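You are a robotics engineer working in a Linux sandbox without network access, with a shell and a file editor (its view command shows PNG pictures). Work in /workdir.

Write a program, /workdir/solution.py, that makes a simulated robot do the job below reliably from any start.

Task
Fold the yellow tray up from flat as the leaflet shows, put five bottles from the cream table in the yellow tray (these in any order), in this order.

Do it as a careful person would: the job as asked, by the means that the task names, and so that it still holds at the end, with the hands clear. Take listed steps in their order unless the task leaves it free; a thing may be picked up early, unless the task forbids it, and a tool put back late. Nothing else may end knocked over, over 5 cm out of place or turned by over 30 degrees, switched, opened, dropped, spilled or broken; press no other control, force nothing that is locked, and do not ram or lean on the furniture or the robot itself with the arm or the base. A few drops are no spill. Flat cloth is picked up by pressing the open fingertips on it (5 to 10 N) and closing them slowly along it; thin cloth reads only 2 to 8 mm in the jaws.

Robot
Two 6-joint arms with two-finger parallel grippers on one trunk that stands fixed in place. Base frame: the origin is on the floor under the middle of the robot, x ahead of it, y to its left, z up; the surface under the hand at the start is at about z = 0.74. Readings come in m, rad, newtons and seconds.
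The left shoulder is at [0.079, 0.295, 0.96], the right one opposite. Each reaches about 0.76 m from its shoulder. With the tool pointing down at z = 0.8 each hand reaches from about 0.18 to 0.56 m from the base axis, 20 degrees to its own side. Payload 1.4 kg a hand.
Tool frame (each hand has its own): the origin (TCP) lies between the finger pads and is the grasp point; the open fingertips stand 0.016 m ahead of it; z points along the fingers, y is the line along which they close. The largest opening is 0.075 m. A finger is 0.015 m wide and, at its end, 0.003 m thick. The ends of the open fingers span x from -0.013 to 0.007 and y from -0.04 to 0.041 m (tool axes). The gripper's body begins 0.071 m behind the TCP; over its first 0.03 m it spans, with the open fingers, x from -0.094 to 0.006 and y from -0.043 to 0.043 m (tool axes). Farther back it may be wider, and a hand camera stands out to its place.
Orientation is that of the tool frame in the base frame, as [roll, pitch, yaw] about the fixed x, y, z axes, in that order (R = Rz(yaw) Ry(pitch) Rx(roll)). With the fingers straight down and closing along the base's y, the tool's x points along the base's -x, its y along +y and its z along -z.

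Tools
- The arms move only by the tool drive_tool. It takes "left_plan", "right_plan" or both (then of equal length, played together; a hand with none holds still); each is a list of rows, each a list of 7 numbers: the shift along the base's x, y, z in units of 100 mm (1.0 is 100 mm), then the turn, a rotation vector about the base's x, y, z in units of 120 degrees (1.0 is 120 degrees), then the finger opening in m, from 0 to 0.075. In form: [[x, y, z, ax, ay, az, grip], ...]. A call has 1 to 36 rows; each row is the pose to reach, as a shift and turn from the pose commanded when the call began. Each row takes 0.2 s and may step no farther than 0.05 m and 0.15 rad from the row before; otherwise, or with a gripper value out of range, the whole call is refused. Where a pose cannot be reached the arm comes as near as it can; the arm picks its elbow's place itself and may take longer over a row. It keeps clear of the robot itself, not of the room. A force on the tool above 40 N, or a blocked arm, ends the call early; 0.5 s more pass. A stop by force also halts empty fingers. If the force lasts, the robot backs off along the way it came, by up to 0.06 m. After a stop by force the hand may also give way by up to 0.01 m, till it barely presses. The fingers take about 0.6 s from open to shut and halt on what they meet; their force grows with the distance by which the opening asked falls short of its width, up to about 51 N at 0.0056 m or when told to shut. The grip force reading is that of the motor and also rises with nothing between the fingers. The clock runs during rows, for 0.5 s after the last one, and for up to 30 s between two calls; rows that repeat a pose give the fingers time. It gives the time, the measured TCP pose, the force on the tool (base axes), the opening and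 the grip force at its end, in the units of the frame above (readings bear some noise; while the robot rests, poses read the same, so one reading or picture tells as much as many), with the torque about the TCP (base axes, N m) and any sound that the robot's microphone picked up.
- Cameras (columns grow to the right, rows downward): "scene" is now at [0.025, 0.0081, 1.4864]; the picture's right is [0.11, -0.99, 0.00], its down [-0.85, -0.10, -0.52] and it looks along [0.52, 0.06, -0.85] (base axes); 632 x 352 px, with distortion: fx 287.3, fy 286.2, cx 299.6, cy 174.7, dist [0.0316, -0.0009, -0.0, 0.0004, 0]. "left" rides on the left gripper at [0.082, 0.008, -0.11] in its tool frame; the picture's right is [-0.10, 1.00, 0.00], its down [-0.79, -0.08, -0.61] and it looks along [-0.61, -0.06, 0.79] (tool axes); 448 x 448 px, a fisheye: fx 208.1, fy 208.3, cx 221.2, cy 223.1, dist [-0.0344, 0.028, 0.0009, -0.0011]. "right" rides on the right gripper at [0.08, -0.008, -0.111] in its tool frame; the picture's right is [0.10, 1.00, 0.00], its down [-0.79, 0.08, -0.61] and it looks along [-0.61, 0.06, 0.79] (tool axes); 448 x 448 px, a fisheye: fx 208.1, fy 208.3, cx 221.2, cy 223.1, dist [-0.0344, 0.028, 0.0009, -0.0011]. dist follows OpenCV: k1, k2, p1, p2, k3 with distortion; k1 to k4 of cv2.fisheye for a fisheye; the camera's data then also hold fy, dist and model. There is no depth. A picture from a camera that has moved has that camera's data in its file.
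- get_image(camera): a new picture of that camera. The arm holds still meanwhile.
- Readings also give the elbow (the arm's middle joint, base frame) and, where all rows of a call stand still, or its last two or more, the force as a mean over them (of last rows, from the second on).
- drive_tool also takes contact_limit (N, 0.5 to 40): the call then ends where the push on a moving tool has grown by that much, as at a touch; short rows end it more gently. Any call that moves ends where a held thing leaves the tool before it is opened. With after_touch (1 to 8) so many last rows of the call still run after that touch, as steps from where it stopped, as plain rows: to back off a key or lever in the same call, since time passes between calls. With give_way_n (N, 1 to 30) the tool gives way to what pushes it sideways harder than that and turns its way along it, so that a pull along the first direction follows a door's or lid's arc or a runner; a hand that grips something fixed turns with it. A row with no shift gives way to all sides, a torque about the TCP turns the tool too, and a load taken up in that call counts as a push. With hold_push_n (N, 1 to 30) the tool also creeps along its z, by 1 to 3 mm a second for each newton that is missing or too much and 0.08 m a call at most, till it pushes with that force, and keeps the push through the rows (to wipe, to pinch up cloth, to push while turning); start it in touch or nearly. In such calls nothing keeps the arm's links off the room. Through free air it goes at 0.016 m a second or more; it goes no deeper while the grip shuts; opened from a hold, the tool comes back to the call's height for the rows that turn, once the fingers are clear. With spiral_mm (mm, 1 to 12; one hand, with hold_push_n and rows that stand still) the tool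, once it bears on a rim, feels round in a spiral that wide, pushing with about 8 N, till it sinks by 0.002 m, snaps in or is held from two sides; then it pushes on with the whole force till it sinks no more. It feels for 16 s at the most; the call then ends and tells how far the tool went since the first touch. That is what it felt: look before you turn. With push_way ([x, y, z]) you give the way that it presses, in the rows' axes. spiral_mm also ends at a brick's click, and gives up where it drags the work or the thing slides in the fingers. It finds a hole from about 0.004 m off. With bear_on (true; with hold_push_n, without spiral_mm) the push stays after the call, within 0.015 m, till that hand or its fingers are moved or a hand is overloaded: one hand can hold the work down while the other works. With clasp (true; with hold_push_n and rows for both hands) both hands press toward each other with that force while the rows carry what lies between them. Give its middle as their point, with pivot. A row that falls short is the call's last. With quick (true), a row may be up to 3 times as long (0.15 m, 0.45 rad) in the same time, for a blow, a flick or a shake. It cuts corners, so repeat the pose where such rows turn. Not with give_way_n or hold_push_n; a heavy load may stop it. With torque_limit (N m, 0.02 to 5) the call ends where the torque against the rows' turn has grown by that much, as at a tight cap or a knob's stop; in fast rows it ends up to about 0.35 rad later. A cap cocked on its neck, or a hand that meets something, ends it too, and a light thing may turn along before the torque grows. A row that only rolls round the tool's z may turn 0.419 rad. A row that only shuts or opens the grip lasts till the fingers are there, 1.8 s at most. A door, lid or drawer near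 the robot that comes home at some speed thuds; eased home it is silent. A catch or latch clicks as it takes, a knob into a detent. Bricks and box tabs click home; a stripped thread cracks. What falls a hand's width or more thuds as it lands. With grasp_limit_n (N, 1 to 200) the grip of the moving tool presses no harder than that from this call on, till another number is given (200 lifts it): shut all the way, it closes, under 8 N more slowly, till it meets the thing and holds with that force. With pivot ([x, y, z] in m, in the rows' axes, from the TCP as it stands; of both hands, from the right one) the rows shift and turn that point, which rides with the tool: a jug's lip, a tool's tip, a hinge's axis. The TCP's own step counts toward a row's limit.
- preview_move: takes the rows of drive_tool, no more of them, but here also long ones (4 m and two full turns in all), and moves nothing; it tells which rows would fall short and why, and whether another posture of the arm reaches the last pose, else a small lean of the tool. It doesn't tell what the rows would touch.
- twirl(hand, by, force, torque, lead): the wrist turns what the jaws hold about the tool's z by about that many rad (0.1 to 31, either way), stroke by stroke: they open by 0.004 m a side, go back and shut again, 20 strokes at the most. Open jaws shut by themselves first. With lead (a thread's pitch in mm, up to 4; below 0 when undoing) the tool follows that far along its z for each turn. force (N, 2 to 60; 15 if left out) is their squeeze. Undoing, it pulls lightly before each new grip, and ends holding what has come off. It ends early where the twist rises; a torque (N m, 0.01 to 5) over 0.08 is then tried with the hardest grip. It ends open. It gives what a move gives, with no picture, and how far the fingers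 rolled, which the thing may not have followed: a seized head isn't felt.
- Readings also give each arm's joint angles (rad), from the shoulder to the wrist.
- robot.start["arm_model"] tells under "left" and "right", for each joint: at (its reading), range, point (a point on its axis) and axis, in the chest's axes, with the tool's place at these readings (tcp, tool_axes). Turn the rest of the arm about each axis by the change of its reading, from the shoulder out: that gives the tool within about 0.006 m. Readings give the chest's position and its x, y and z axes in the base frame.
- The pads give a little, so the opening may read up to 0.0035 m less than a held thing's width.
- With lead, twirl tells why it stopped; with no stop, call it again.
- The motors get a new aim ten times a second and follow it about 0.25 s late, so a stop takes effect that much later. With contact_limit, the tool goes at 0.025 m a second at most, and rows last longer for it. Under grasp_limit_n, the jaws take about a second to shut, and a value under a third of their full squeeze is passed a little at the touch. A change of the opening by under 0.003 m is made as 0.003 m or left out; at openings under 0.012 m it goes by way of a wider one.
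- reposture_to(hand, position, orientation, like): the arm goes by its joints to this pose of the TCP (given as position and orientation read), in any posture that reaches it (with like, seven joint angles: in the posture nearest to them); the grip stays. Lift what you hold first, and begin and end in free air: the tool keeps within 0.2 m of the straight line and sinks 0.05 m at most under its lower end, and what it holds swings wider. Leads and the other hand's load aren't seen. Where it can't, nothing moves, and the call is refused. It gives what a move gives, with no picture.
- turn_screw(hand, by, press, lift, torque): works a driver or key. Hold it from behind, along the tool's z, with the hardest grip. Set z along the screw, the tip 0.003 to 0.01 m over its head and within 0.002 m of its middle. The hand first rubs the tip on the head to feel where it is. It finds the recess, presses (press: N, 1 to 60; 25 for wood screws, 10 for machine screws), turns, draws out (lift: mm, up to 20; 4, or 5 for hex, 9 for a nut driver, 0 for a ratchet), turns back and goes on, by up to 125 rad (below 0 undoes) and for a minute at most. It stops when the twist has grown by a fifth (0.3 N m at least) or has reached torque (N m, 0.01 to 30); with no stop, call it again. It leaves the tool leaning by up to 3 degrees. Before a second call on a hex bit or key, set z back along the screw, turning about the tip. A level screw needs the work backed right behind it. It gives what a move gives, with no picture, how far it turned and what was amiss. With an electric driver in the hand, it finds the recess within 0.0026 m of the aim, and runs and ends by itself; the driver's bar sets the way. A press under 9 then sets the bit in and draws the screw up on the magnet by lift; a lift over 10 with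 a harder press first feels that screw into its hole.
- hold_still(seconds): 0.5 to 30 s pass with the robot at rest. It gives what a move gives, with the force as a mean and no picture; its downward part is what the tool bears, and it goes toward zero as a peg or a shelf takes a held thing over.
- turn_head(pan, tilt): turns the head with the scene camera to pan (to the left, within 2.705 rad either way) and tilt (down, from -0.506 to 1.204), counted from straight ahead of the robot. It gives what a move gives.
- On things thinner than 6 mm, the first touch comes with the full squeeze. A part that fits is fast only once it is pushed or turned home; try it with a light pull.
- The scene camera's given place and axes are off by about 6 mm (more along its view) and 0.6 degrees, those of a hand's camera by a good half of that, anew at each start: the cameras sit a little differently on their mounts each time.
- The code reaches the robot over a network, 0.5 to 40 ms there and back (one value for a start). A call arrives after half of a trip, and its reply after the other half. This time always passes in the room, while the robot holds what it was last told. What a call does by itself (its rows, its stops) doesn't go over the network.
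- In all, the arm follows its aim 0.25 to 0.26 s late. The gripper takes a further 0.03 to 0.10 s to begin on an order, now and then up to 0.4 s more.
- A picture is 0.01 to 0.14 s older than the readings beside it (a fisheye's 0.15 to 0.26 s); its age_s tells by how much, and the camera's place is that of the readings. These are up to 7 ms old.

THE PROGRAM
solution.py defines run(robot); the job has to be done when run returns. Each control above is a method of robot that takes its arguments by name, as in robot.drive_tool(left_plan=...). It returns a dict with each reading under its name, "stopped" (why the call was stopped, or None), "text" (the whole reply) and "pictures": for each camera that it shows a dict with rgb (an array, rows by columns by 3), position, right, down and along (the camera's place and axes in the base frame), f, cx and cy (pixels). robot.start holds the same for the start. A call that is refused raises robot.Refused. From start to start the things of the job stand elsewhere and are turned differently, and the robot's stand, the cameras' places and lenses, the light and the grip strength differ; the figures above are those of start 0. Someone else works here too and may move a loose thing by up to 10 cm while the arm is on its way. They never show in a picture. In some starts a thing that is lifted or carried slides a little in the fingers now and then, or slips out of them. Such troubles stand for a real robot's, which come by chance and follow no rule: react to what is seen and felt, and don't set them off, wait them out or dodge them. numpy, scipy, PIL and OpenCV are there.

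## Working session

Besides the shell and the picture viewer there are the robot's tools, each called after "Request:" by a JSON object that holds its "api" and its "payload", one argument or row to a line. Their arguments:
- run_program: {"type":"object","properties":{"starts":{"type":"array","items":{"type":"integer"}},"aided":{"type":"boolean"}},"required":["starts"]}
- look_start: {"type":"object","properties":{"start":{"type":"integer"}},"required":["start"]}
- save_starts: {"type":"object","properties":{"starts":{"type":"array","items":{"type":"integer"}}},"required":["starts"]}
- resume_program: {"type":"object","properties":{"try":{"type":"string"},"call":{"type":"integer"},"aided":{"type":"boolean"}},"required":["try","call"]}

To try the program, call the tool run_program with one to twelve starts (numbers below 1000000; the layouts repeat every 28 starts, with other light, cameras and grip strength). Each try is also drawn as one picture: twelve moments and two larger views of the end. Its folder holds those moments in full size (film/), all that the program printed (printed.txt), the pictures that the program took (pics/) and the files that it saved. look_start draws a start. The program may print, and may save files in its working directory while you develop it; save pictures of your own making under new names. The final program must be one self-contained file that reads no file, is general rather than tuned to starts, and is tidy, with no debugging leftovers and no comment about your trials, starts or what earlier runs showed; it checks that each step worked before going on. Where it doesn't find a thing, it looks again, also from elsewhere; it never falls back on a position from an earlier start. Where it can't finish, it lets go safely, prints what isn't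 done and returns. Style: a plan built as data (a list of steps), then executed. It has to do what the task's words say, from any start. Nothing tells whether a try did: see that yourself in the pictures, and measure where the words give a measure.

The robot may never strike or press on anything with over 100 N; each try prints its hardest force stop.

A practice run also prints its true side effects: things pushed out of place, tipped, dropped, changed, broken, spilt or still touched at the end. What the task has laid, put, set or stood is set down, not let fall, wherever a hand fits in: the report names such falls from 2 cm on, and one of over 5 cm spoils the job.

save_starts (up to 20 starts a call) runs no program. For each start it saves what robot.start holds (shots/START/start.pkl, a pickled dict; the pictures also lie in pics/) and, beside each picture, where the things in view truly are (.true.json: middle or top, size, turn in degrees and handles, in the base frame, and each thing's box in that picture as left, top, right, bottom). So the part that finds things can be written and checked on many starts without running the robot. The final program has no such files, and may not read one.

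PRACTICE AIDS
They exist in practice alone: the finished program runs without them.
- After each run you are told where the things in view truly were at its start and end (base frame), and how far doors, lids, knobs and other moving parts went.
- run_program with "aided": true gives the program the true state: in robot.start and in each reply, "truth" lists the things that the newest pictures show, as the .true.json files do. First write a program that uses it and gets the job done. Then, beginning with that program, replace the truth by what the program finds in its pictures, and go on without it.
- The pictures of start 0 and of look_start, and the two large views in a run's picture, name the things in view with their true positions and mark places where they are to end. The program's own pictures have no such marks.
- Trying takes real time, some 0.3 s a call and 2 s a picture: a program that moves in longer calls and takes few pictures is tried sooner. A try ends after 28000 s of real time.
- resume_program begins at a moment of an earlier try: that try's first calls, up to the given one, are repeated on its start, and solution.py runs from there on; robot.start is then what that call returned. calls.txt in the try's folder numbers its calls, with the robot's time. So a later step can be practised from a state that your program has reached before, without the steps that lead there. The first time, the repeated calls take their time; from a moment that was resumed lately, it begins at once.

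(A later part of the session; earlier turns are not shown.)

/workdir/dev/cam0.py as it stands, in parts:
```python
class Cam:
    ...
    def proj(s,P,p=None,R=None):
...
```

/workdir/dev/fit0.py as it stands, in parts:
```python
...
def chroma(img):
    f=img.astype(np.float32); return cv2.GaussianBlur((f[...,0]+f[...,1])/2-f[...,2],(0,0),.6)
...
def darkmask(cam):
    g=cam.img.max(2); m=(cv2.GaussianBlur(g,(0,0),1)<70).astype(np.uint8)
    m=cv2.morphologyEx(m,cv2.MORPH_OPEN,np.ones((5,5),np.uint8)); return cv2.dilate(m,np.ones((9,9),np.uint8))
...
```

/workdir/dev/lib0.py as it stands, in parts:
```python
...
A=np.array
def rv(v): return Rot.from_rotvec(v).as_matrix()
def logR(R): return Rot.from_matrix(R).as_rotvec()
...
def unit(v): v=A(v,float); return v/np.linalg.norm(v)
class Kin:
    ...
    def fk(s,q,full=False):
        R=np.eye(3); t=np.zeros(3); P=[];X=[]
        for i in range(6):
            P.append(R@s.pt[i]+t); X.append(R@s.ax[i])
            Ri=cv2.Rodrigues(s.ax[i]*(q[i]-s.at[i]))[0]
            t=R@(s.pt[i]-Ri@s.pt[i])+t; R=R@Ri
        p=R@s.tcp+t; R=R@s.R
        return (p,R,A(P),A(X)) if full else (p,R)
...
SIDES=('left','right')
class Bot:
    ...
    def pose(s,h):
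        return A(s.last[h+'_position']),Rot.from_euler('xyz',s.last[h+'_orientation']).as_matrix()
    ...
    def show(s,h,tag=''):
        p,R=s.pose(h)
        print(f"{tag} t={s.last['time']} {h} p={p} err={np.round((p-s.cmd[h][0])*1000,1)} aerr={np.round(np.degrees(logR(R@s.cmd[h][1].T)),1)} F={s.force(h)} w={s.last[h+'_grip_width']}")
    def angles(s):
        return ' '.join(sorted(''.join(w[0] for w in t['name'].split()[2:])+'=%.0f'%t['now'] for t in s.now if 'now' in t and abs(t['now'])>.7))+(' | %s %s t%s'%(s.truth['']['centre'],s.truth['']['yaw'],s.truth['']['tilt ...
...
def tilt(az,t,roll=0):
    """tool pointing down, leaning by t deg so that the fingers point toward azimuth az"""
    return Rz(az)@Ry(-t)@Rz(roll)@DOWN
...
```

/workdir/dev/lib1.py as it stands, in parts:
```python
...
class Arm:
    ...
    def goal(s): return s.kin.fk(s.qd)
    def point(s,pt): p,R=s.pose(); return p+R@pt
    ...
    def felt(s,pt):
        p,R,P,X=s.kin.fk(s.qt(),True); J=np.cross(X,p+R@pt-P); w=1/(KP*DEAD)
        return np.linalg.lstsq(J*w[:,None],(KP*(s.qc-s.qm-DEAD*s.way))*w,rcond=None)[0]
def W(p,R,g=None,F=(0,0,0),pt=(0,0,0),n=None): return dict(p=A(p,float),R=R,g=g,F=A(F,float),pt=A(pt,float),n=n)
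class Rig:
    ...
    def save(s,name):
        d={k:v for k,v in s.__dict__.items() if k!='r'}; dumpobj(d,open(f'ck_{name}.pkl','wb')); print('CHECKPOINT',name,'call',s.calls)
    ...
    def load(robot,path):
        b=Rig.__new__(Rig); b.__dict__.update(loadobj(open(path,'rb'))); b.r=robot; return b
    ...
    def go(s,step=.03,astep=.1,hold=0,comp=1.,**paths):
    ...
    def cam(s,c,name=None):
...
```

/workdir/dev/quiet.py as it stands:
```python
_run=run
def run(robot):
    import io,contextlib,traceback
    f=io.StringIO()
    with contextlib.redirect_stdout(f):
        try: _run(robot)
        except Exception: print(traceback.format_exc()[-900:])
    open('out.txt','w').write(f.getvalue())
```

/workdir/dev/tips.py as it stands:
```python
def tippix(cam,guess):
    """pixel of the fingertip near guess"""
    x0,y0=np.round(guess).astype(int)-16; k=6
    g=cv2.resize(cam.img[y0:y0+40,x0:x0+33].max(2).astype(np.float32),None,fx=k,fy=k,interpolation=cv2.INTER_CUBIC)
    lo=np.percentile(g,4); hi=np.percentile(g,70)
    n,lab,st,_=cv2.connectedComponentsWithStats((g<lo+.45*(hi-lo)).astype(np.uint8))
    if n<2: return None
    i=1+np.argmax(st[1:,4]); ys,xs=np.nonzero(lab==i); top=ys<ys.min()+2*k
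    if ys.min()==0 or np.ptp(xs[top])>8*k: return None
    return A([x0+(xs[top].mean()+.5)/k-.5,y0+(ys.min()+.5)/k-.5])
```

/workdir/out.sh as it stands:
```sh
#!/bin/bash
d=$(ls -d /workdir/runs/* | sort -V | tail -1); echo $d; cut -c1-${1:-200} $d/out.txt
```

```bash
cd /workdir
cat > dev/tray0.py <<'EOF'
CARD=.003
def rod(v): return cv2.Rodrigues(A(v,float))[0]
def blank():
    """panels: name -> (parent, hinge point, hinge axis, outline, free edges)"""
    out={'floor':(None,None,None,A([(.069,-.113),(.069,.113),(-.069,.113),(-.069,-.113)]),())}
    for a in(1,-1):
        out['wall',a]=('floor',A([a*.069,0,.0015]),A([0,-a,0.]),A([(.069,-.1115),(.1173,-.1115),(.1173,.1115),(.069,.1115)])*[a,1],(1,))
        for e in(1,-1):
            out['ear',a,e]=(('wall',a),A([0,e*.110,.0015]),A([e,0,0.]),A([(.1155,.110),(.113,.150),(.0997,.176),(.0765,.176),(.0727,.172),(.0727,.110)])*[a,e],(0,1,2,4))
    for e in(1,-1):
        out['outer',e]=('floor',A([0,e*.113,.0015]),A([e,0,0.]),A([(.0705,.113),(.0705,.1615),(-.0705,.1615),(-.0705,.113)])*[1,e],(0,2))
        out['top',e]=(('outer',e),A([0,e*.1615,.0015]),A([e,0,0.]),A([(.067,.1615),(.067,.168),(-.067,.168),(-.067,.1615)])*[1,e],())
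        out['inner',e]=(('top',e),A([0,e*.168,.0015]),A([e,0,0.]),A([(.0667,.168),(.0638,.215),(.051,.215),(.022,.215),(-.022,.215),(-.051,.215),(-.0638,.215),(-.0667,.168)])*[1,e],(0,1,3,5,6))
    return out
PANELS=blank(); NAMES=list(PANELS); HINGES=NAMES[1:]
def frames(ang):
    F={'floor':(np.eye(3),np.zeros(3))}
    for k in HINGES:
        par,p,ax,_,_=PANELS[k]; R0,t0=F[par]; R=rod(ax*math.radians(ang[k])); F[k]=(R0@R,t0+R0@(p-R@p))
    return F
def inside(poly,xy):
    e=np.roll(poly,-1,0)-poly; s=np.sign(np.cross(np.r_[e[0],0],np.r_[e[1],0])[2])
    return (s*(e[:,0]*(xy[:,None,1]-poly[:,1])-e[:,1]*(xy[:,None,0]-poly[:,0]))>-1e-9).all(1)
def cast(F,o,D,names=NAMES):
    """distance along each ray to each panel, inf where it misses"""
    out=np.full((len(names),len(D)),np.inf)
    for i,k in enumerate(names):
        R,t=F[k]; oo=(o-t)@R; d=D@R; s=((CARD if oo[2]>CARD/2 else 0)-oo[2])/np.where(abs(d[:,2])<1e-9,1e-9,d[:,2])
        ok=(s>0)&inside(PANELS[k][3],oo[:2]+d[:,:2]*s[:,None]); out[i,ok]=s[ok]
    return out
def rim():
    P=[];N=[];K=[]
    for i,k in enumerate(NAMES):
        poly=PANELS[k][3]
        for j in PANELS[k][4]:
            a,b=poly[j],poly[(j+1)%len(poly)]; n=max(2,round(np.linalg.norm(b-a)/.006)); t=unit(b-a); o=A([t[1],-t[0]]); o*=np.sign(o@(a-poly.mean(0)))
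            for f in (np.arange(n)+.7)/(n+.4): P.append([*(a+(b-a)*f),0]); N.append([*o,0]); K.append(i)
    return A(P),A(N),A(K)
RIM=rim()
def rimpoints(F,o):
    P,N,K=RIM; R=A([F[k][0] for k in NAMES])[K]; t=A([F[k][1] for k in NAMES])[K]
    z=np.einsum('ni,ni->n',o-t,R[:,:,2])>CARD/2
    return np.einsum('nij,nj->ni',R,P+np.outer(z,[0,0,CARD]))+t,np.einsum('nij,nj->ni',R,N),R[:,:,2]
def track(cam,c,T,ang,free=(),rads=(16,10,6,4,3)):
    """camera pose in the tray frame and refined hinge angles"""
    C=chroma(cam.img); dark=darkmask(cam); p0=T.T@(cam.p-c); R0=T.T@cam.R; x=np.zeros(6+len(free)); K=RIM[2]
    def state(x): return p0+x[:3],rod(x[3:6])@R0,{**ang,**{k:ang[k]+math.degrees(v) for k,v in zip(free,x[6:])}}
    for rad in rads:
        p,R,an=state(x); F=frames(an); P,N,Z=rimpoints(F,p)
        Q=P+N*.003-p; Q/=np.linalg.norm(Q,axis=1,keepdims=True); seen=np.isinf(cast(F,p,Q)).all(0)
        uv=cam.proj(P,p,R); t=cam.proj(P+np.cross(Z,N)*.001,p,R)-uv; o=cam.proj(P+N*.001,p,R)-uv
        n=np.stack([t[:,1],-t[:,0]],1); n/=np.linalg.norm(n,axis=1,keepdims=True)+1e-9; n*=np.sign((n*o).sum(1))[:,None]
        s=np.arange(-rad-3,rad+3.01,.5); X=uv[:,None]+n[:,None]*s[None,:,None]
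        v=map_coordinates(C,[X[...,1],X[...,0]],order=1); dk=map_coordinates(dark,[X[...,1],X[...,0]],order=0,cval=1)
        g=v[:,:-4]-v[:,4:]; sg=s[2:-2]; k=np.argmax((g*(1-.4*np.abs(sg)/rad))[:,4:-4],1)+4; i=np.arange(len(P)); j=k[:,None]+np.arange(-3,4)
        w=np.maximum(g[i[:,None],j]-.4*g[i,k][:,None],0); e=uv+n*((w*sg[j]).sum(1)/(w.sum(1)+1e-6))[:,None]
        ok=seen&(g[i,k]>15)&(dk[i,k+2]==0)&(v[i,np.minimum(k+8,len(s)-1)]<.6*v[i,k-4])
        def f(x):
            p,R,an=state(x); PP=rimpoints(frames(an),p)[0] if free else P
            return np.r_[((cam.proj(PP[ok],p,R)-e[ok])*n[ok]).sum(1),x[:3]/.02*rad/6,x[3:6]/.07*rad/6,x[6:]/.2*rad/6]
        r=least_squares(f,x,loss='cauchy',f_scale=max(.5,rad/5),x_scale=[.01]*3+[.05]*(3+len(free))); x=r.x
    return (*state(x),e,ok,r.fun[:ok.sum()])
def trueangles(b):
    nm={('wall',1):'front wall',('wall',-1):'back wall'}
    for e,s in((1,'right'),(-1,'left')):
        nm.update({('ear',1,e):s+' front ear',('ear',-1,e):s+' back ear',('outer',e):s+' outer wall',('top',e):s+' wall top',('inner',e):s+' inner wall'})
    return {k:b.truth[v]['now'] if v in b.truth else 0 for k,v in nm.items()}
EOF
cat > dev/lib2.py <<'EOF'
UP=A([0,0,1.]); TIPS=A([[x,y,.016] for x in(.005,-.003) for y in(.0015,-.0015)])
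def setmount(b,h):
    a=b.arm[h]; P=A([[.0083,y-.0007,.0119] for y in(-.0385,.0385)]); X=[]
    for v in a.views:
        uv=[tippix(v,u) for u in v.proj(P,v.pm,v.Rm)]
        if any(u is None for u in uv): continue
        r=least_squares(lambda x:(v.proj(P,v.pm+x,v.Rm)-uv).ravel(),np.zeros(3))
        if abs(r.fun).max()<1: X.append(r.x)
    a.mount0=np.median(X,0); print(h,'mount',np.round(A(X)*1000,1).tolist())
def recal(b,h):
    a=b.arm[h]; c,T=b.ct
    def f(x):
        o=[]
        for v in a.views:
            p,R=a.kin.fk(v.q+x[:6]-x[6:12]*v.way); o.append(np.r_[(p+R@(v.pm+x[12:15])-c-T@v.tp)/.0015,logR(R@rv(x[15:18])@v.Rm@(T@v.tR).T)/.006])
        return np.r_[np.concatenate(o),x[:6]/A([.015,.015,.02,.04,.04,.04]),(x[6:12]-.005)/.004,(x[12:15]-a.mount0)/.0002,x[15:18]/.004]
    r=least_squares(f,np.r_[a.off,a.play,a.mount0,0,0,0],loss='soft_l1',x_scale=.01)
    a.qd=a.qd+r.x[:6]-a.off; a.off,a.play,a.mount=r.x[:6],np.maximum(r.x[6:12],0),r.x[12:]
    print(h,'off',np.round(a.off*1000),'play',np.round(a.play*1000),'mount',np.round(a.mount*1000,1),'rms',np.round(np.sqrt(np.mean(r.fun[:-18].reshape(-1,6)**2,0)),1))
def look(b,h,pt,name=None):
    """true place of tool point pt in the tray frame, and the shift to add to goals"""
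    a=b.arm[h]; c,T=b.ct; v=b.cam(h,name); p,R,an,e,ok,res=track(v,c,T,trueangles(b))
    Rt=R@(rv(a.mount[3:])@v.Rm).T; tip=p+Rt@(pt-v.pm-a.mount[:3])
    return tip,a.point(pt)-(c+T@tip),(int(ok.sum()),round(float(np.median(abs(res))),2))
def corner(R,d): return TIPS[np.argmax(TIPS@(R.T@d))]
def hold(b,h,x,y,R,F=12):
    c,T=b.ct; pt=b.arm[h].pt=corner(R,-UP); p=c+T@[x,y,.003]
    b.go(**{h:[W(p+UP*.1,R,0,pt=pt),W(p+UP*.015,R,0,pt=pt)]}); b.go(**{h:[W(p,R,pt=pt),W(p,R,F=[0,0,-F],pt=pt,n=3)]},step=.005); b.show(h,'hold')
def lift(b,h,H,d0,Lf,R,N,top,name):
    """H, d0 in the tray frame"""
    c,T=b.ct; a=b.arm[h]; pt=a.pt=corner(R,unit(-T@d0-.3*UP)); low=corner(R,-UP); dz=(R@(pt-low))[2]
    sh=np.zeros(3); P=lambda p:c+T@p+sh
    p=H+d0*(Lf+.005)+UP*dz
    b.go(**{h:[W(P(p+UP*.06),R,0,pt=pt),W(P(p+UP*.01),R,0,pt=pt)]},step=.02)
    tip,sh,q=look(b,h,pt); print(name,'hover',np.round(tip*1000,1),np.round(sh*1000,1),q)
    sh=sh+(a.goal()[0]-a.pose()[0])*[0,0,1]
    b.go(**{h:[W(P(p),R,pt=pt),W(P(p-UP*.001),R,F=-UP,pt=pt)]},step=.004)
    tip,sh,q=look(b,h,pt); print('   landed',np.round(tip*1000,1),np.round(sh*1000,1),q)
    b.go(**{h:W(P(H+d0*Lf+UP*dz),R,F=-T@d0*N-UP,pt=pt,n=5)})
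    tip,_,q=look(b,h,pt); print('   pushed',np.round(tip*1000,1),np.round(T.T@a.felt(pt),1),b.angles())
    for th in range(10,top+1,10):
        t=math.radians(th); d=d0*math.cos(t)+UP*math.sin(t)
        b.go(**{h:W(P(H+d*Lf+UP*dz),R,F=-T@d*N,pt=pt,n=3)},step=.003); print('  ',th,np.round(T.T@(a.point(pt)-c-sh)*1000,1),b.angles())
    b.go(**{h:[W(P(H+d*Lf),R,pt=pt,n=2),W(P(H+d0*(Lf+.012)+UP*d[2]*Lf),R,pt=pt)]},step=.01); b.show(h,'after')
    return sh
def fold(b,h,H,d0,Lf,R,th0,psi,sh,top=160,m=.011,k=.15):
    c,T=b.ct; a=b.arm[h]; pt=a.pt=corner(R,unit(-T@d0-.3*UP)); P=lambda p:c+T@p+sh
    D=lambda th:d0*math.cos(math.radians(th))+UP*math.sin(math.radians(th))
    m0=min(m,(Lf*D(th0)[2]-.002)/D(psi)[2])
    def wp(th):
        mm=m0+(m-m0)*np.clip((th-psi+50)/40,0,1)
        p=H+Lf*D(th)-mm*D(max(psi,th))-D(th+90)*.0015; t=k*math.radians(max(0,min(th-th0,.45*th+5.5)))/(Lf-mm*(th>psi))
        N=2.5*np.clip((psi-10-th)/30,0,1); return W(P(p),R,F=T@(t*D(th+90)-N*D(th)),pt=pt)
    w=wp(th0); b.go(**{h:[W(w['p']+T@d0*.01,R,pt=pt),W(w['p'],R,pt=pt),w]},step=.005)
    for th in range(int(th0/15+1)*15,top+1,15):
        b.go(**{h:[wp(th-7.5),wp(th)]},step=.005); print('  ',th,np.round(T.T@(a.point(pt)-wp(th)['p'])*1000,1),np.round(T.T@a.felt(pt),1),b.angles())
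    b.go(**{h:[*[W(wp(t)['p'],R,pt=pt) for t in(top-15,top-30,top-45,top-60,top-75)],W(P(H+d0*.02+UP*.07),R,pt=pt)]},step=.015); b.show(h,'after')
EOF
cat > dev/e18.py <<'EOF'
def run(robot):
    b=Rig.load(robot,'/workdir/runs/015_start19/ck_cal.pkl'); c,T=b.ct
    for h in SIDES: setmount(b,h); recal(b,h)
    hold(b,'right',-.01,-.06,T@tilt(75,30),15); b.cam('scene'); b.save('hold')
    X,Y=np.eye(3)[:2]
    H=A([.069,.07,.0]); R=T@tilt(-20,25)
    sh=lift(b,'left',H,X,.0483,R,3,50,'far'); b.save('far1')
    fold(b,'left',H+[0,0,.0015],X,.0483,R,b.truth['front wall']['now'],113,sh,165); b.cam('left','l1'); b.cam('right','r1'); b.save('far2')
    H=A([-.069,.08,.0]); R=T@tilt(-90,15)
    sh=lift(b,'left',H,-X,.0483,R,3,50,'near'); b.save('near1')
    fold(b,'left',H+[0,0,.0015],-X,.0483,R,b.truth['back wall']['now'],97,sh,165); b.cam('left','l2'); b.cam('right','r2'); b.save('near2')
EOF
cat > mk2.sh <<'EOF'
#!/bin/bash
./mk.sh dev/lib0.py dev/cam0.py dev/fit0.py dev/lib1.py dev/tips.py dev/tray0.py dev/lib2.py "$@" dev/quiet.py
EOF
chmod +x mk2.sh; ./mk2.sh dev/e18.py
```

```text
(no output)
```

Request:
{"api": "resume_program", "payload": {
  "try": "015_start19",
  "call": 28,
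  "aided": true
}}

```text
start 19: the program ran to its end; ended at 115 s after 57 calls; force stops 0; side effects: stall tray is still touched; picture: runs/027_start19/film.png
truly, at the start (base frame, m): yellow tray middle [0.431, 0.049, 0.741], turned 98.0 degrees; bottle middle [0.46, 0.326, 0.778], turned -20.0 degrees; yellow tray inside top [0.427, 0.049, 0.743], turned 98.0 degrees; bottle middle [0.596, 0.3, 0.778], turned 58.0 degrees; bottle middle [0.374, -0.218, 0.778], turned 150.0 degrees; bottle middle [0.341, 0.332, 0.778], turned -94.0 degrees; bottle middle [0.428, -0.296, 0.778], turned -58.0 degrees; yellow tray left back ear middle [0.359, -0.103, 0.741], turned to 0.0 degrees (shut 90.0, open 0.0); yellow tray right back ear middle [0.321, 0.176, 0.741], turned to 0.0 degrees (shut 90.0, open 0.0); yellow tray right wall top middle [0.408, 0.212, 0.741], turned to 0.0 degrees (shut 90.0, open 0.0); yellow tray right inner wall middle [0.405, 0.239, 0.741], turned to 0.0 degrees (shut 90.0, open 0.0); yellow tray right outer wall middle [0.412, 0.185, 0.741], turned to 0.0 degrees (shut 90.0, open 0.0); yellow tray back wall middle [0.338, 0.036, 0.741], turned to 0.0 degrees (shut 90.0, open 0.0); yellow tray left outer wall middle [0.449, -0.087, 0.741], turned to 0.0 degrees (shut 90.0, open 0.0); yellow tray left wall top middle [0.453, -0.114, 0.741], turned to 0.0 degrees (shut 90.0, open 0.0); yellow tray left inner wall middle [0.457, -0.141, 0.741], turned to 0.0 degrees (shut 90.0, open 0.0)
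truly, at the end (base frame, m): yellow tray middle [0.431, 0.049, 0.741], turned 98.0 degrees; bottle middle [0.46, 0.326, 0.778], turned -20.0 degrees; yellow tray inside top [0.427, 0.049, 0.743], turned 98.0 degrees; bottle middle [0.596, 0.3, 0.778], turned 58.0 degrees; bottle middle [0.374, -0.218, 0.778], turned 150.0 degrees; bottle middle [0.341, 0.332, 0.778], turned -94.0 degrees; yellow tray left outer wall middle [0.449, -0.087, 0.741], turned to 0.0 degrees (shut 90.0, open 0.0); yellow tray back wall middle [0.339, 0.037, 0.742], turned to 1.2 degrees (shut 90.0, open 0.0); yellow tray left wall top middle [0.453, -0.114, 0.742], turned to -0.0 degrees (shut 90.0, open 0.0); yellow tray right back ear middle [0.321, 0.176, 0.742], turned to 0.0 degrees (shut 90.0, open 0.0); yellow tray left back ear middle [0.359, -0.102, 0.742], turned to 0.0 degrees (shut 90.0, open 0.0); yellow tray front wall middle [0.523, 0.062, 0.741], turned to 0.0 degrees (shut 90.0, open 0.0); yellow tray left inner wall middle [0.457, -0.141, 0.742], turned to -0.0 degrees (shut 90.0, open 0.0); yellow tray left front ear middle [0.541, -0.078, 0.742], turned to 0.0 degrees (shut 90.0, open 0.0); yellow tray right outer wall middle [0.413, 0.186, 0.741], turned to 0.0 degrees (shut 90.0, open 0.0); yellow tray right wall top middle [0.409, 0.213, 0.742], turned to -0.0 degrees (shut 90.0, open 0.0)
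truly, parts that move: yellow tray left back ear turns from 90 (shut) to 0 (open) degrees: 0 at the start, 0 to 0 on the way, 0 at the end; yellow tray right back ear turns from 90 (shut) to 0 (open) degrees: 0 at the start, 0 to 0 on the way, 0 at the end; yellow tray right wall top turns from 90 (shut) to 0 (open) degrees: 0 at the start, 0 to 0 on the way, -0 at the end; yellow tray right inner wall turns from 90 (shut) to 0 (open) degrees: 0 at the start, 0 to 0 on the way, -0 at the end; yellow tray right outer wall turns from 90 (shut) to 0 (open) degrees: 0 at the start, 0 to 0 on the way, 0 at the end; yellow tray back wall turns from 90 (shut) to 0 (open) degrees: 0 at the start, 0 to 1.2 on the way, 1.2 at the end; yellow tray left outer wall turns from 90 (shut) to 0 (open) degrees: 0 at the start, 0 to 0 on the way, 0 at the end; yellow tray left wall top turns from 90 (shut) to 0 (open) degrees: 0 at the start, 0 to 0 on the way, -0 at the end
```

```bash
cd /workdir; ./out.sh 190
```

```text
/workdir/runs/027_start19
left mount [[5.6, 3.2, -5.3], [5.2, 3.2, -5.5], [5.5, 3.2, -5.6], [5.3, 3.3, -5.6], [5.6, 3.5, -5.3], [5.6, 3.3, -5.3]]
left off [ -9.  28. -38.  51.  12. -57.] play [ 7.  4.  1.  3.  2. 10.] mount [ 5.5  3.3 -5.4  4.2  0.7 -2.4] rms [0.6 0.7 0.5 0.5 0.5 1. ]
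right mount [[0.2, 0.4, 0.4], [0.8, 0.0, 0.7], [0.4, 0.3, 0.8], [0.3, 0.4, 0.8], [0.4, 0.7, 0.6], [0.1, 0.4, 0.6]]
right off [13. -3.  6. -5. 46. 53.] play [4. 3. 5. 6. 4. 5.] mount [ 0.3  0.4  0.6 -0.3  1.8  1.5] rms [0.3 0.5 0.3 0.5 0.4 0.4]
hold r tip=[-13.8 -61.6   2.8] goal=[-10. -60.   3.] F=[  0.1   0.1 -14.5] Fr=[ 2. -0. 19.] w=0.0  | [0.431, 0.049, 0.741] 98.0 t0
CHECKPOINT hold call 31
far hover [123.4  65.7  12.1] [-1.8  4.4 -2.4] (88, 0.06)
   landed [123.6  72.8   1.2] [-2.8  0.6 -1.7] (86, 0.06)
   pushed [121.   72.2   1.3] [-4.2 -0.   1.1] 
   10 [107.7  75.7   2.3]  | [0.43, 0.049, 0.741] 98.0 t0
   20 [94.1 79.6  2.1] 
   30 [85.5 80.   6.7] 
   40 [81.5 79.9 12.4] 
   50 [76.1 78.9 19.7] 
after l tip=[124.2  72.3  33.1] goal=[127.  71.  35.] F=[-0.7  0.4  2.4] Fr=[-7.  4. -0.] w=0.0 
CHECKPOINT far1 call 43
   15 [-18.6   6.  -10.8] [-0.7 -0.5  0.7] 
   30 [-22.2   6.1 -12.3] [-0.5 -0.4  0.6] 
   45 [-24.8   7.3 -13.4] [-0.6 -0.3  1.3] 
   60 [-27.5   9.1 -15.5] [-0.1 -0.5  0.2] 
   75 [-27.6   8.6 -16.5] [-0.2 -0.3  0.5] 
   90 [-24.1   6.7 -13.6] [ 0.1 -0.4 -0.6] 
   105 [-26.2   4.5 -13.6] [-0.3  0.3  1.4] 
   120 [-36.2  10.  -18.2] [-0.6  0.1  1.8] 
   135 [-38.1  12.3 -19.5] [-0.  -0.1 -0. ] 
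   150 [-36.4  14.3 -18.1] [ 0.5 -0.4 -1.8] 
   165 [-31.   13.3  -8.1] [  2.8  -1.5 -10.3] 
after l tip=[85.1 72.7 68.6] goal=[86. 71. 70.] F=[-0.2 -0.1  0.7] Fr=[-4.  1. -1.] w=0.0 
CHECKPOINT far2 call 58
near hover [-123.    84.     9.9] [-1.3 -3.8 -0.9] (97, 0.05)
   landed [-124.2   82.5    0.8] [-0.8 -4.   0.8] (88, 0.06)
   pushed [-116.6   79.7    2. ] [ 3.  -0.4 -2.6]  | [0.431, 0.049, 0.741] 98.0 t0
   10 [-108.3   75.5   10.6] bw=1
   20 [-100.4   73.    18.5] bw=1
   30 [-97.5  73.9  24.5] bw=1
   40 [-94.2  75.3  31.2] bw=1
   50 [-90.6  78.2  36.3] bw=1
after l tip=[-130.2   76.4   37.7] goal=[-131.   76.   38.] F=[-0.2  0.   0.6] Fr=[ 2. -2. -1.] w=0.0 bw=1
CHECKPOINT near1 call 70
   15 [12.4 -5.4  3.5] [1.  0.4 0.6] bw=1
   30 [16.1 -8.6  4.2] [ 0.7  0.6 -0. ] bw=1
   45 [16.2 -6.5  3.6] [0.4 0.6 1. ] bw=1
   60 [16.  -5.2  1.6] [0.1 0.6 1.4] bw=1
   75 [15.3 -4.6  1.6] [-0.1  0.5  2. ] bw=1
   90 [18.8 -4.6  3.1] [ 0.1 -0.  -0.1] bw=1
   105 [23.4 -5.2  2.4] [0.3 0.1 0.3] bw=1
   120 [20.2 -2.9  0.1] [0.2 0.2 1.7] bw=1
   135 [18.7 -1.7 -1.7] [0.2 0.1 0.4] bw=1
   150 [14.5  0.2 -6. ] [-0.5  0.1  0.9] bw=1
   165 [ 4.7  3.2 -9.1] [-0.5  0.3  1.2] bw=1
after l tip=[-91.2  75.8  72.5] goal=[-90.  76.  72.] F=[-0.2  0.4  2.2] Fr=[ 3. -1. -2.] w=0.0 bw=1
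CHECKPOINT near2 call 85
```

```bash
cd /workdir && ls -la dev && cat mk2.sh out.sh && wc -l dev/*.py
```

```text
total 128
drwxr-xr-x 2 agent agent 4096 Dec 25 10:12 .
drwxr-xr-x 9 agent agent 4096 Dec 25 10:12 ..
-rw-r--r-- 1 agent agent 1689 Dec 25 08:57 cam0.py
-rw-r--r-- 1 agent agent  967 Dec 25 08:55 e1.py
-rw-r--r-- 1 agent agent 2014 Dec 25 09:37 e10.py
-rw-r--r-- 1 agent agent  953 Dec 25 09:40 e11.py
-rw-r--r-- 1 agent agent 1569 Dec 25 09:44 e12.py
-rw-r--r-- 1 agent agent  685 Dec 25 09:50 e13.py
-rw-r--r-- 1 agent agent 1261 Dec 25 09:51 e14.py
-rw-r--r-- 1 agent agent 1436 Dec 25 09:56 e15.py
-rw-r--r-- 1 agent agent  962 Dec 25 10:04 e16.py
-rw-r--r-- 1 agent agent  769 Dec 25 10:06 e17.py
-rw-r--r-- 1 agent agent  722 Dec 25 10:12 e18.py
-rw-r--r-- 1 agent agent 1389 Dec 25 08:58 e2.py
-rw-r--r-- 1 agent agent 1269 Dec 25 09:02 e3.py
-rw-r--r-- 1 agent agent 1212 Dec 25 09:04 e4.py
-rw-r--r-- 1 agent agent 1326 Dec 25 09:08 e5.py
-rw-r--r-- 1 agent agent 1426 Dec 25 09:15 e6.py
-rw-r--r-- 1 agent agent 1514 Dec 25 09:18 e7.py
-rw-r--r-- 1 agent agent 1331 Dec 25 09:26 e8.py
-rw-r--r-- 1 agent agent 1230 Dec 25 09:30 e9.py
-rw-r--r-- 1 agent agent 2281 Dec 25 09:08 fit0.py
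-rw-r--r-- 1 agent agent 6455 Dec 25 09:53 lib0.py
-rw-r--r-- 1 agent agent 7945 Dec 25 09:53 lib1.py
-rw-r--r-- 1 agent agent 3968 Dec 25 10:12 lib2.py
-rw-r--r-- 1 agent agent 1195 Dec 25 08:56 mont.py
-rw-r--r-- 1 agent agent  252 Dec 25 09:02 quiet.py
-rw-r--r-- 1 agent agent  584 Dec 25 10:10 tips.py
-rw-r--r-- 1 agent agent 4577 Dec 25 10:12 tray0.py
#!/bin/bash
./mk.sh dev/lib0.py dev/cam0.py dev/fit0.py dev/lib1.py dev/tips.py dev/tray0.py dev/lib2.py "$@" dev/quiet.py
#!/bin/bash
d=$(ls -d /workdir/runs/* | sort -V | tail -1); echo $d; cut -c1-${1:-200} $d/out.txt
   27 dev/cam0.py
   16 dev/e1.py
   27 dev/e10.py
   13 dev/e11.py
   24 dev/e12.py
   10 dev/e13.py
   16 dev/e14.py
   17 dev/e15.py
   15 dev/e16.py
   11 dev/e17.py
   11 dev/e18.py
   27 dev/e2.py
   27 dev/e3.py
   24 dev/e4.py
   27 dev/e5.py
   24 dev/e6.py
   26 dev/e7.py
   18 dev/e8.py
   18 dev/e9.py
   37 dev/fit0.py
  121 dev/lib0.py
  128 dev/lib1.py
   57 dev/lib2.py
   19 dev/mont.py
    8 dev/quiet.py
   10 dev/tips.py
   67 dev/tray0.py
  825 total
```

```bash
cd /workdir && cat dev/lib0.py dev/cam0.py dev/fit0.py
```

```text
import re, numpy as np, cv2, json, pickle, math
from scipy.spatial.transform import Rotation as Rot
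np.set_printoptions(precision=4, suppress=True, linewidth=200)
A=np.array
def rv(v): return Rot.from_rotvec(v).as_matrix()
def logR(R): return Rot.from_matrix(R).as_rotvec()
def Rx(d): return rv([math.radians(d),0,0])
def Ry(d): return rv([0,math.radians(d),0])
def Rz(d): return rv([0,0,math.radians(d)])
DOWN=np.diag([-1.,1,-1])
def unit(v): v=A(v,float); return v/np.linalg.norm(v)
class Kin:
    def __init__(s, m, chest):
        k=[0,1,3,4,5,6]
        s.at=A(m['at'])[k]; s.rng=A(m['range'])[k]; s.pt=A(m['point'])[k]+chest
        s.ax=A([unit(a) for a in A(m['axis'])[k]]); s.tcp=A(m['tcp'])+chest
        u,_,vt=np.linalg.svd(A(m['tool_axes']).T); s.R=u@vt
    def fk(s,q,full=False):
        R=np.eye(3); t=np.zeros(3); P=[];X=[]
        for i in range(6):
            P.append(R@s.pt[i]+t); X.append(R@s.ax[i])
            Ri=cv2.Rodrigues(s.ax[i]*(q[i]-s.at[i]))[0]
            t=R@(s.pt[i]-Ri@s.pt[i])+t; R=R@Ri
        p=R@s.tcp+t; R=R@s.R
        return (p,R,A(P),A(X)) if full else (p,R)
    def jac(s,q):
        p,R,P,X=s.fk(q,True)
        return np.vstack([np.cross(X,p-P).T,X.T])
    def ik(s,p,R,q=None,n=40):
        q=s.at.copy() if q is None else A(q,float)
        for _ in range(n):
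            pp,RR,P,X=s.fk(q,True)
            e=np.r_[p-pp,0.2*cv2.Rodrigues(R@RR.T)[0].ravel()]
            if np.linalg.norm(e)<1e-4: break
            J=np.vstack([np.cross(X,pp-P).T,0.2*X.T])
            d=J.T@np.linalg.solve(J@J.T+1e-4*np.eye(6),e)
            q=np.clip(q+d*min(1,0.5/np.abs(d).max()),s.rng[:,0],s.rng[:,1])
        return q,np.linalg.norm(e)
SIDES=('left','right')
class Bot:
    def __init__(s,robot):
        s.r=robot; s.last=robot.start; s.truth={}; s.n=0; s.log=[]
        s.cmd={h:s.pose(h) for h in SIDES}
        s.grip={h:0.075 for h in SIDES}
        s.take(robot.start)
        s.kin={h:Kin(robot.start['arm_model'][h],A(robot.start['chest position'])) for h in SIDES}
    def take(s,r):
        if 'left_position' in r: s.last=r
        for t in r.get('truth',[]):
            if t['name']!='bottle': s.truth[t['name'].replace('yellow tray','').strip()]=t
        s.now=r.get('truth',[])
        return r
    def pose(s,h):
        return A(s.last[h+'_position']),Rot.from_euler('xyz',s.last[h+'_orientation']).as_matrix()
    def q(s,h): return A(s.last[h+'_joint angles'])[[0,1,3,4,5,6]]
    def force(s,h): return A(s.last.get(h+'_mean force',s.last[h+'_contact_force']))
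    def path(s,paths,step=0.04,astep=0.14,hold=0,**kw):
        """paths: hand -> list of (p,R,grip); all lists of the same length"""
        cur={h:(*s.cmd[h],s.grip[h]) for h in paths}
        rows={h:[] for h in paths}; first=dict(s.cmd)
        for i in range(len(next(iter(paths.values())))):
            nxt={h:tuple(c if v is None else v for v,c in zip(paths[h][i],cur[h])) for h in paths}
            n=max(max(1,math.ceil(np.linalg.norm(A(nxt[h][0])-cur[h][0])/step-1e-6),math.ceil(np.linalg.norm(logR(nxt[h][1]@cur[h][1].T))/astep-1e-6)) for h in paths)
            for h in paths:
                a,b=cur[h],nxt[h]; w=logR(b[1]@a[1].T)
                for k in range(1,n+1):
                    f=k/n; rows[h].append((a[0]+(A(b[0])-a[0])*f,rv(w*f)@a[1],a[2]+(b[2]-a[2])*f))
            cur={h:(A(nxt[h][0],float),nxt[h][1],nxt[h][2]) for h in paths}
        for h in paths: rows[h]+= [rows[h][-1]]*hold
        N=len(next(iter(rows.values())))
        for h in paths:
            q=s.q(h)
            for k,(p,R,g) in enumerate(rows[h]):
                q,e=s.kin[h].ik(p,R,q)
                if e>2e-3: raise RuntimeError(f'{h} row {k}/{N} unreachable e={e:.4f} p={p} q={q}')
        for i in range(0,N,36):
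            args={}
            for h in paths:
                p0,R0=s.cmd[h]
                args[h+'_plan']=[[*map(float,(p-p0)*10),*map(float,logR(R@R0.T)/math.radians(120)),float(min(.075,max(0,g)))] for p,R,g in rows[h][i:i+36]]
            r=s.take(s.r.drive_tool(**args,**kw))
            for h in paths:
                e=rows[h][min(N,i+36)-1]; s.cmd[h]=(e[0],e[1]); s.grip[h]=e[2]
            extra=[l for l in r['text'].split('\n') if not l.startswith(('left_','right_','chest','head','time','left joints','right joints'))]
            if extra: print('   note:',[e[:110] for e in extra])
            if 'out of reach' in r['text']: raise RuntimeError(r['text'][-400:])
            if r['stopped']:
                m=re.search(r'row (\d+)',r['text']); k=i+int(m.group(1))-1 if m else min(N,i+36)-1
                for h in paths:
                    a=rows[h][k-1] if k>0 else (*first[h],0); e=rows[h][k]; d=e[0]-a[0]
                    f=(s.pose(h)[0]-a[0])@d/(d@d) if d@d>1e-10 else 1
                    s.cmd[h]=(a[0]+f*d,rv(logR(e[1]@a[1].T)*np.clip(f,0,1))@a[1]); s.grip[h]=e[2]
                s.logit(kw); return r
            s.logit(kw)
        return r
    def logit(s,kw):
        s.log.append(dict(cmd=dict(s.cmd),kw=kw,r={k:v for k,v in s.last.items() if k!='pictures'}))
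        pickle.dump(s.log,open('log.pkl','wb'))
    def move(s,h,p=None,R=None,g=None,**kw): return s.path({h:[(p,R,g)]},**kw)
    def pic(s,c,name=None):
        r=s.take(s.r.get_image(camera=c)); p=r['pictures'][c]
        if name:
            cv2.imwrite(f'x_{name}.png',p['rgb'][:,:,::-1])
            pickle.dump(dict(pic=p,last={k:v for k,v in s.last.items() if k not in('pictures',)},truth=s.now,cmd=s.cmd),open(f'x_{name}.pkl','wb'))
        return p
    def show(s,h,tag=''):
        p,R=s.pose(h)
        print(f"{tag} t={s.last['time']} {h} p={p} err={np.round((p-s.cmd[h][0])*1000,1)} aerr={np.round(np.degrees(logR(R@s.cmd[h][1].T)),1)} F={s.force(h)} w={s.last[h+'_grip_width']}")
    def angles(s):
        return ' '.join(sorted(''.join(w[0] for w in t['name'].split()[2:])+'=%.0f'%t['now'] for t in s.now if 'now' in t and abs(t['now'])>.7))+(' | %s %s t%s'%(s.truth['']['centre'],s.truth['']['yaw'],s.truth['']['tilt']) if s.moved() else '')
    def moved(s):
        t=s.truth['']; k=(t['centre'],t['yaw'],t['tilt']); m=k!=getattr(s,'was',None); s.was=k; return m
    def tray(s):
        t=s.truth['']; yaw=t['yaw']%180
        return A([*t['centre'][:2],0.74]),Rz(yaw-90)

def tilt(az,t,roll=0):
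    """tool pointing down, leaning by t deg so that the fingers point toward azimuth az"""
    return Rz(az)@Ry(-t)@Rz(roll)@DOWN
TIP=A([-.003,0,.016])
def at(p,R,y=0): return A(p)-R@(TIP+[0,y,0])
class Cam:
    def __init__(s,pic):
        s.img=pic['rgb']; s.p=A(pic['position'],float)
        u,_,vt=np.linalg.svd(A([pic['right'],pic['down'],pic['along']]).T); s.R=u@vt
        s.f=A([pic['f'],pic.get('fy',pic['f'])]); s.c=A([pic['cx'],pic['cy']]); s.d=A(pic.get('dist',[0]*5),float); s.fish=pic.get('model')=='fisheye'
    def proj(s,P,p=None,R=None):
        X=(A(P,float)-(s.p if p is None else p))@(s.R if R is None else R); d=s.d
        if s.fish:
            r=np.hypot(X[...,0],X[...,1])+1e-12; th=np.arctan2(r,X[...,2]); t2=th*th
            xy=X[...,:2]*(th*(1+t2*(d[0]+t2*(d[1]+t2*(d[2]+t2*d[3]))))/r)[...,None]
        else:
            z=np.maximum(X[...,2],1e-3); x=X[...,0]/z; y=X[...,1]/z; r2=x*x+y*y; k=1+r2*(d[0]+r2*(d[1]+r2*d[4]))
            xy=np.stack([x*k+2*d[2]*x*y+d[3]*(r2+2*x*x),y*k+d[2]*(r2+2*y*y)+2*d[3]*x*y],-1)
        return xy*s.f+s.c
    def ray(s,uv):
        xy=(A(uv,float)-s.c)/s.f; d=s.d; r=np.hypot(xy[...,0],xy[...,1])+1e-12; th=r.copy()
        if s.fish:
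            for _ in range(12): t2=th*th; th=r/(1+t2*(d[0]+t2*(d[1]+t2*(d[2]+t2*d[3]))))
            X=np.concatenate([xy*(np.sin(th)/r)[...,None],np.cos(th)[...,None]],-1)
        else:
            X=cv2.undistortPoints(xy.reshape(-1,1,2),np.eye(3),d).reshape(xy.shape); X=np.concatenate([X,np.ones_like(X[...,:1])],-1); X/=np.linalg.norm(X,axis=-1,keepdims=True)
        return X@s.R.T
    def hit(s,uv,z):
        r=s.ray(uv); return s.p+r*((z-s.p[2])/r[...,2])[...,None]
    def plan(s,c,T,xs,ys,z):
        X,Y=np.meshgrid(xs,ys,indexing='ij'); P=c+np.stack([X,Y,0*X+z],-1)@T.T
        uv=s.proj(P).astype(np.float32); return cv2.remap(s.img,uv[...,0],uv[...,1],cv2.INTER_CUBIC)
from scipy.ndimage import map_coordinates
from scipy.optimize import least_squares
SH=None
OUT=[((.1173,0),(.1173,.108),14),((.1153,.115),(.113,.150),5),((.113,.150),(.0997,.176),5),((.0997,.176),(.0765,.176),4),((.066,.178),(.0638,.215),6),((.0638,.215),(.053,.215),2),((.02,.215),(0,.215),3)]
def samples(S=None):
    P=[];N=[]
    for a,b,n in OUT:
        a=A(a);b=A(b);t=unit(b-a)
        for f in (np.arange(n)+.5)/max(n,1):
            for sx in(1,-1):
                for sy in(1,-1):
                    p=a+(b-a)*(.08+.84*f); P.append([sx*p[0],sy*p[1],.003]); N.append([sx*t[1],-sy*t[0],0])
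    return A(P),A(N)
def chroma(img):
    f=img.astype(np.float32); return cv2.GaussianBlur((f[...,0]+f[...,1])/2-f[...,2],(0,0),.6)
def edges(cam,C,dark,P,N,p,R,rad):
    uv=cam.proj(P,p,R); t=cam.proj(P+np.cross([0,0,1],N)*.001,p,R)-uv; o=cam.proj(P+N*.001,p,R)-uv
    n=np.stack([t[:,1],-t[:,0]],1); n/=np.linalg.norm(n,axis=1,keepdims=True)+1e-9; n*=np.sign((n*o).sum(1))[:,None]
    s=np.arange(-rad-3,rad+3.01,.5); X=uv[:,None]+n[:,None]*s[None,:,None]
    v=map_coordinates(C,[X[...,1],X[...,0]],order=1); dk=map_coordinates(dark,[X[...,1],X[...,0]],order=0,cval=1)
    g=v[:,:-4]-v[:,4:]; sg=s[2:-2]
    k=np.argmax((g*(1-.4*np.abs(sg)/rad))[:,4:-4],1)+4; i=np.arange(len(P))
    w=np.maximum(g[i[:,None],k[:,None]+np.arange(-3,4)]-.4*g[i,k][:,None],0); d=(w*sg[k[:,None]+np.arange(-3,4)]).sum(1)/(w.sum(1)+1e-6)
    ok=(g[i,k]>15)&(dk[i,k+2]==0)&(v[i,np.minimum(k+8,len(s)-1)]<.6*v[i,k-4])
    return uv+n*d[:,None],n,ok
def darkmask(cam):
    g=cam.img.max(2); m=(cv2.GaussianBlur(g,(0,0),1)<70).astype(np.uint8)
    m=cv2.morphologyEx(m,cv2.MORPH_OPEN,np.ones((5,5),np.uint8)); return cv2.dilate(m,np.ones((9,9),np.uint8))
def fitcam(cam,c,T,S=SH,rads=(24,16,10,6,4,3)):
    """camera pose in the tray frame"""
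    P,N=samples(S); C=chroma(cam.img); dark=darkmask(cam)
    p0=T.T@(cam.p-c); R0=T.T@cam.R; x=np.zeros(6)
    for rad in rads:
        e,n,ok=edges(cam,C,dark,P,N,p0+x[:3],rv(x[3:])@R0,rad)
        f=lambda x:np.r_[((cam.proj(P[ok],p0+x[:3],rv(x[3:])@R0)-e[ok])*n[ok]).sum(1),x[:3]/.02*rad/6,x[3:]/.07*rad/6]
        r=least_squares(f,x,loss='cauchy',f_scale=max(.5,rad/5),x_scale=[.01]*3+[.05]*3); x=r.x
    return p0+x[:3],rv(x[3:])@R0,e,n,ok,r.fun[:-6]
```

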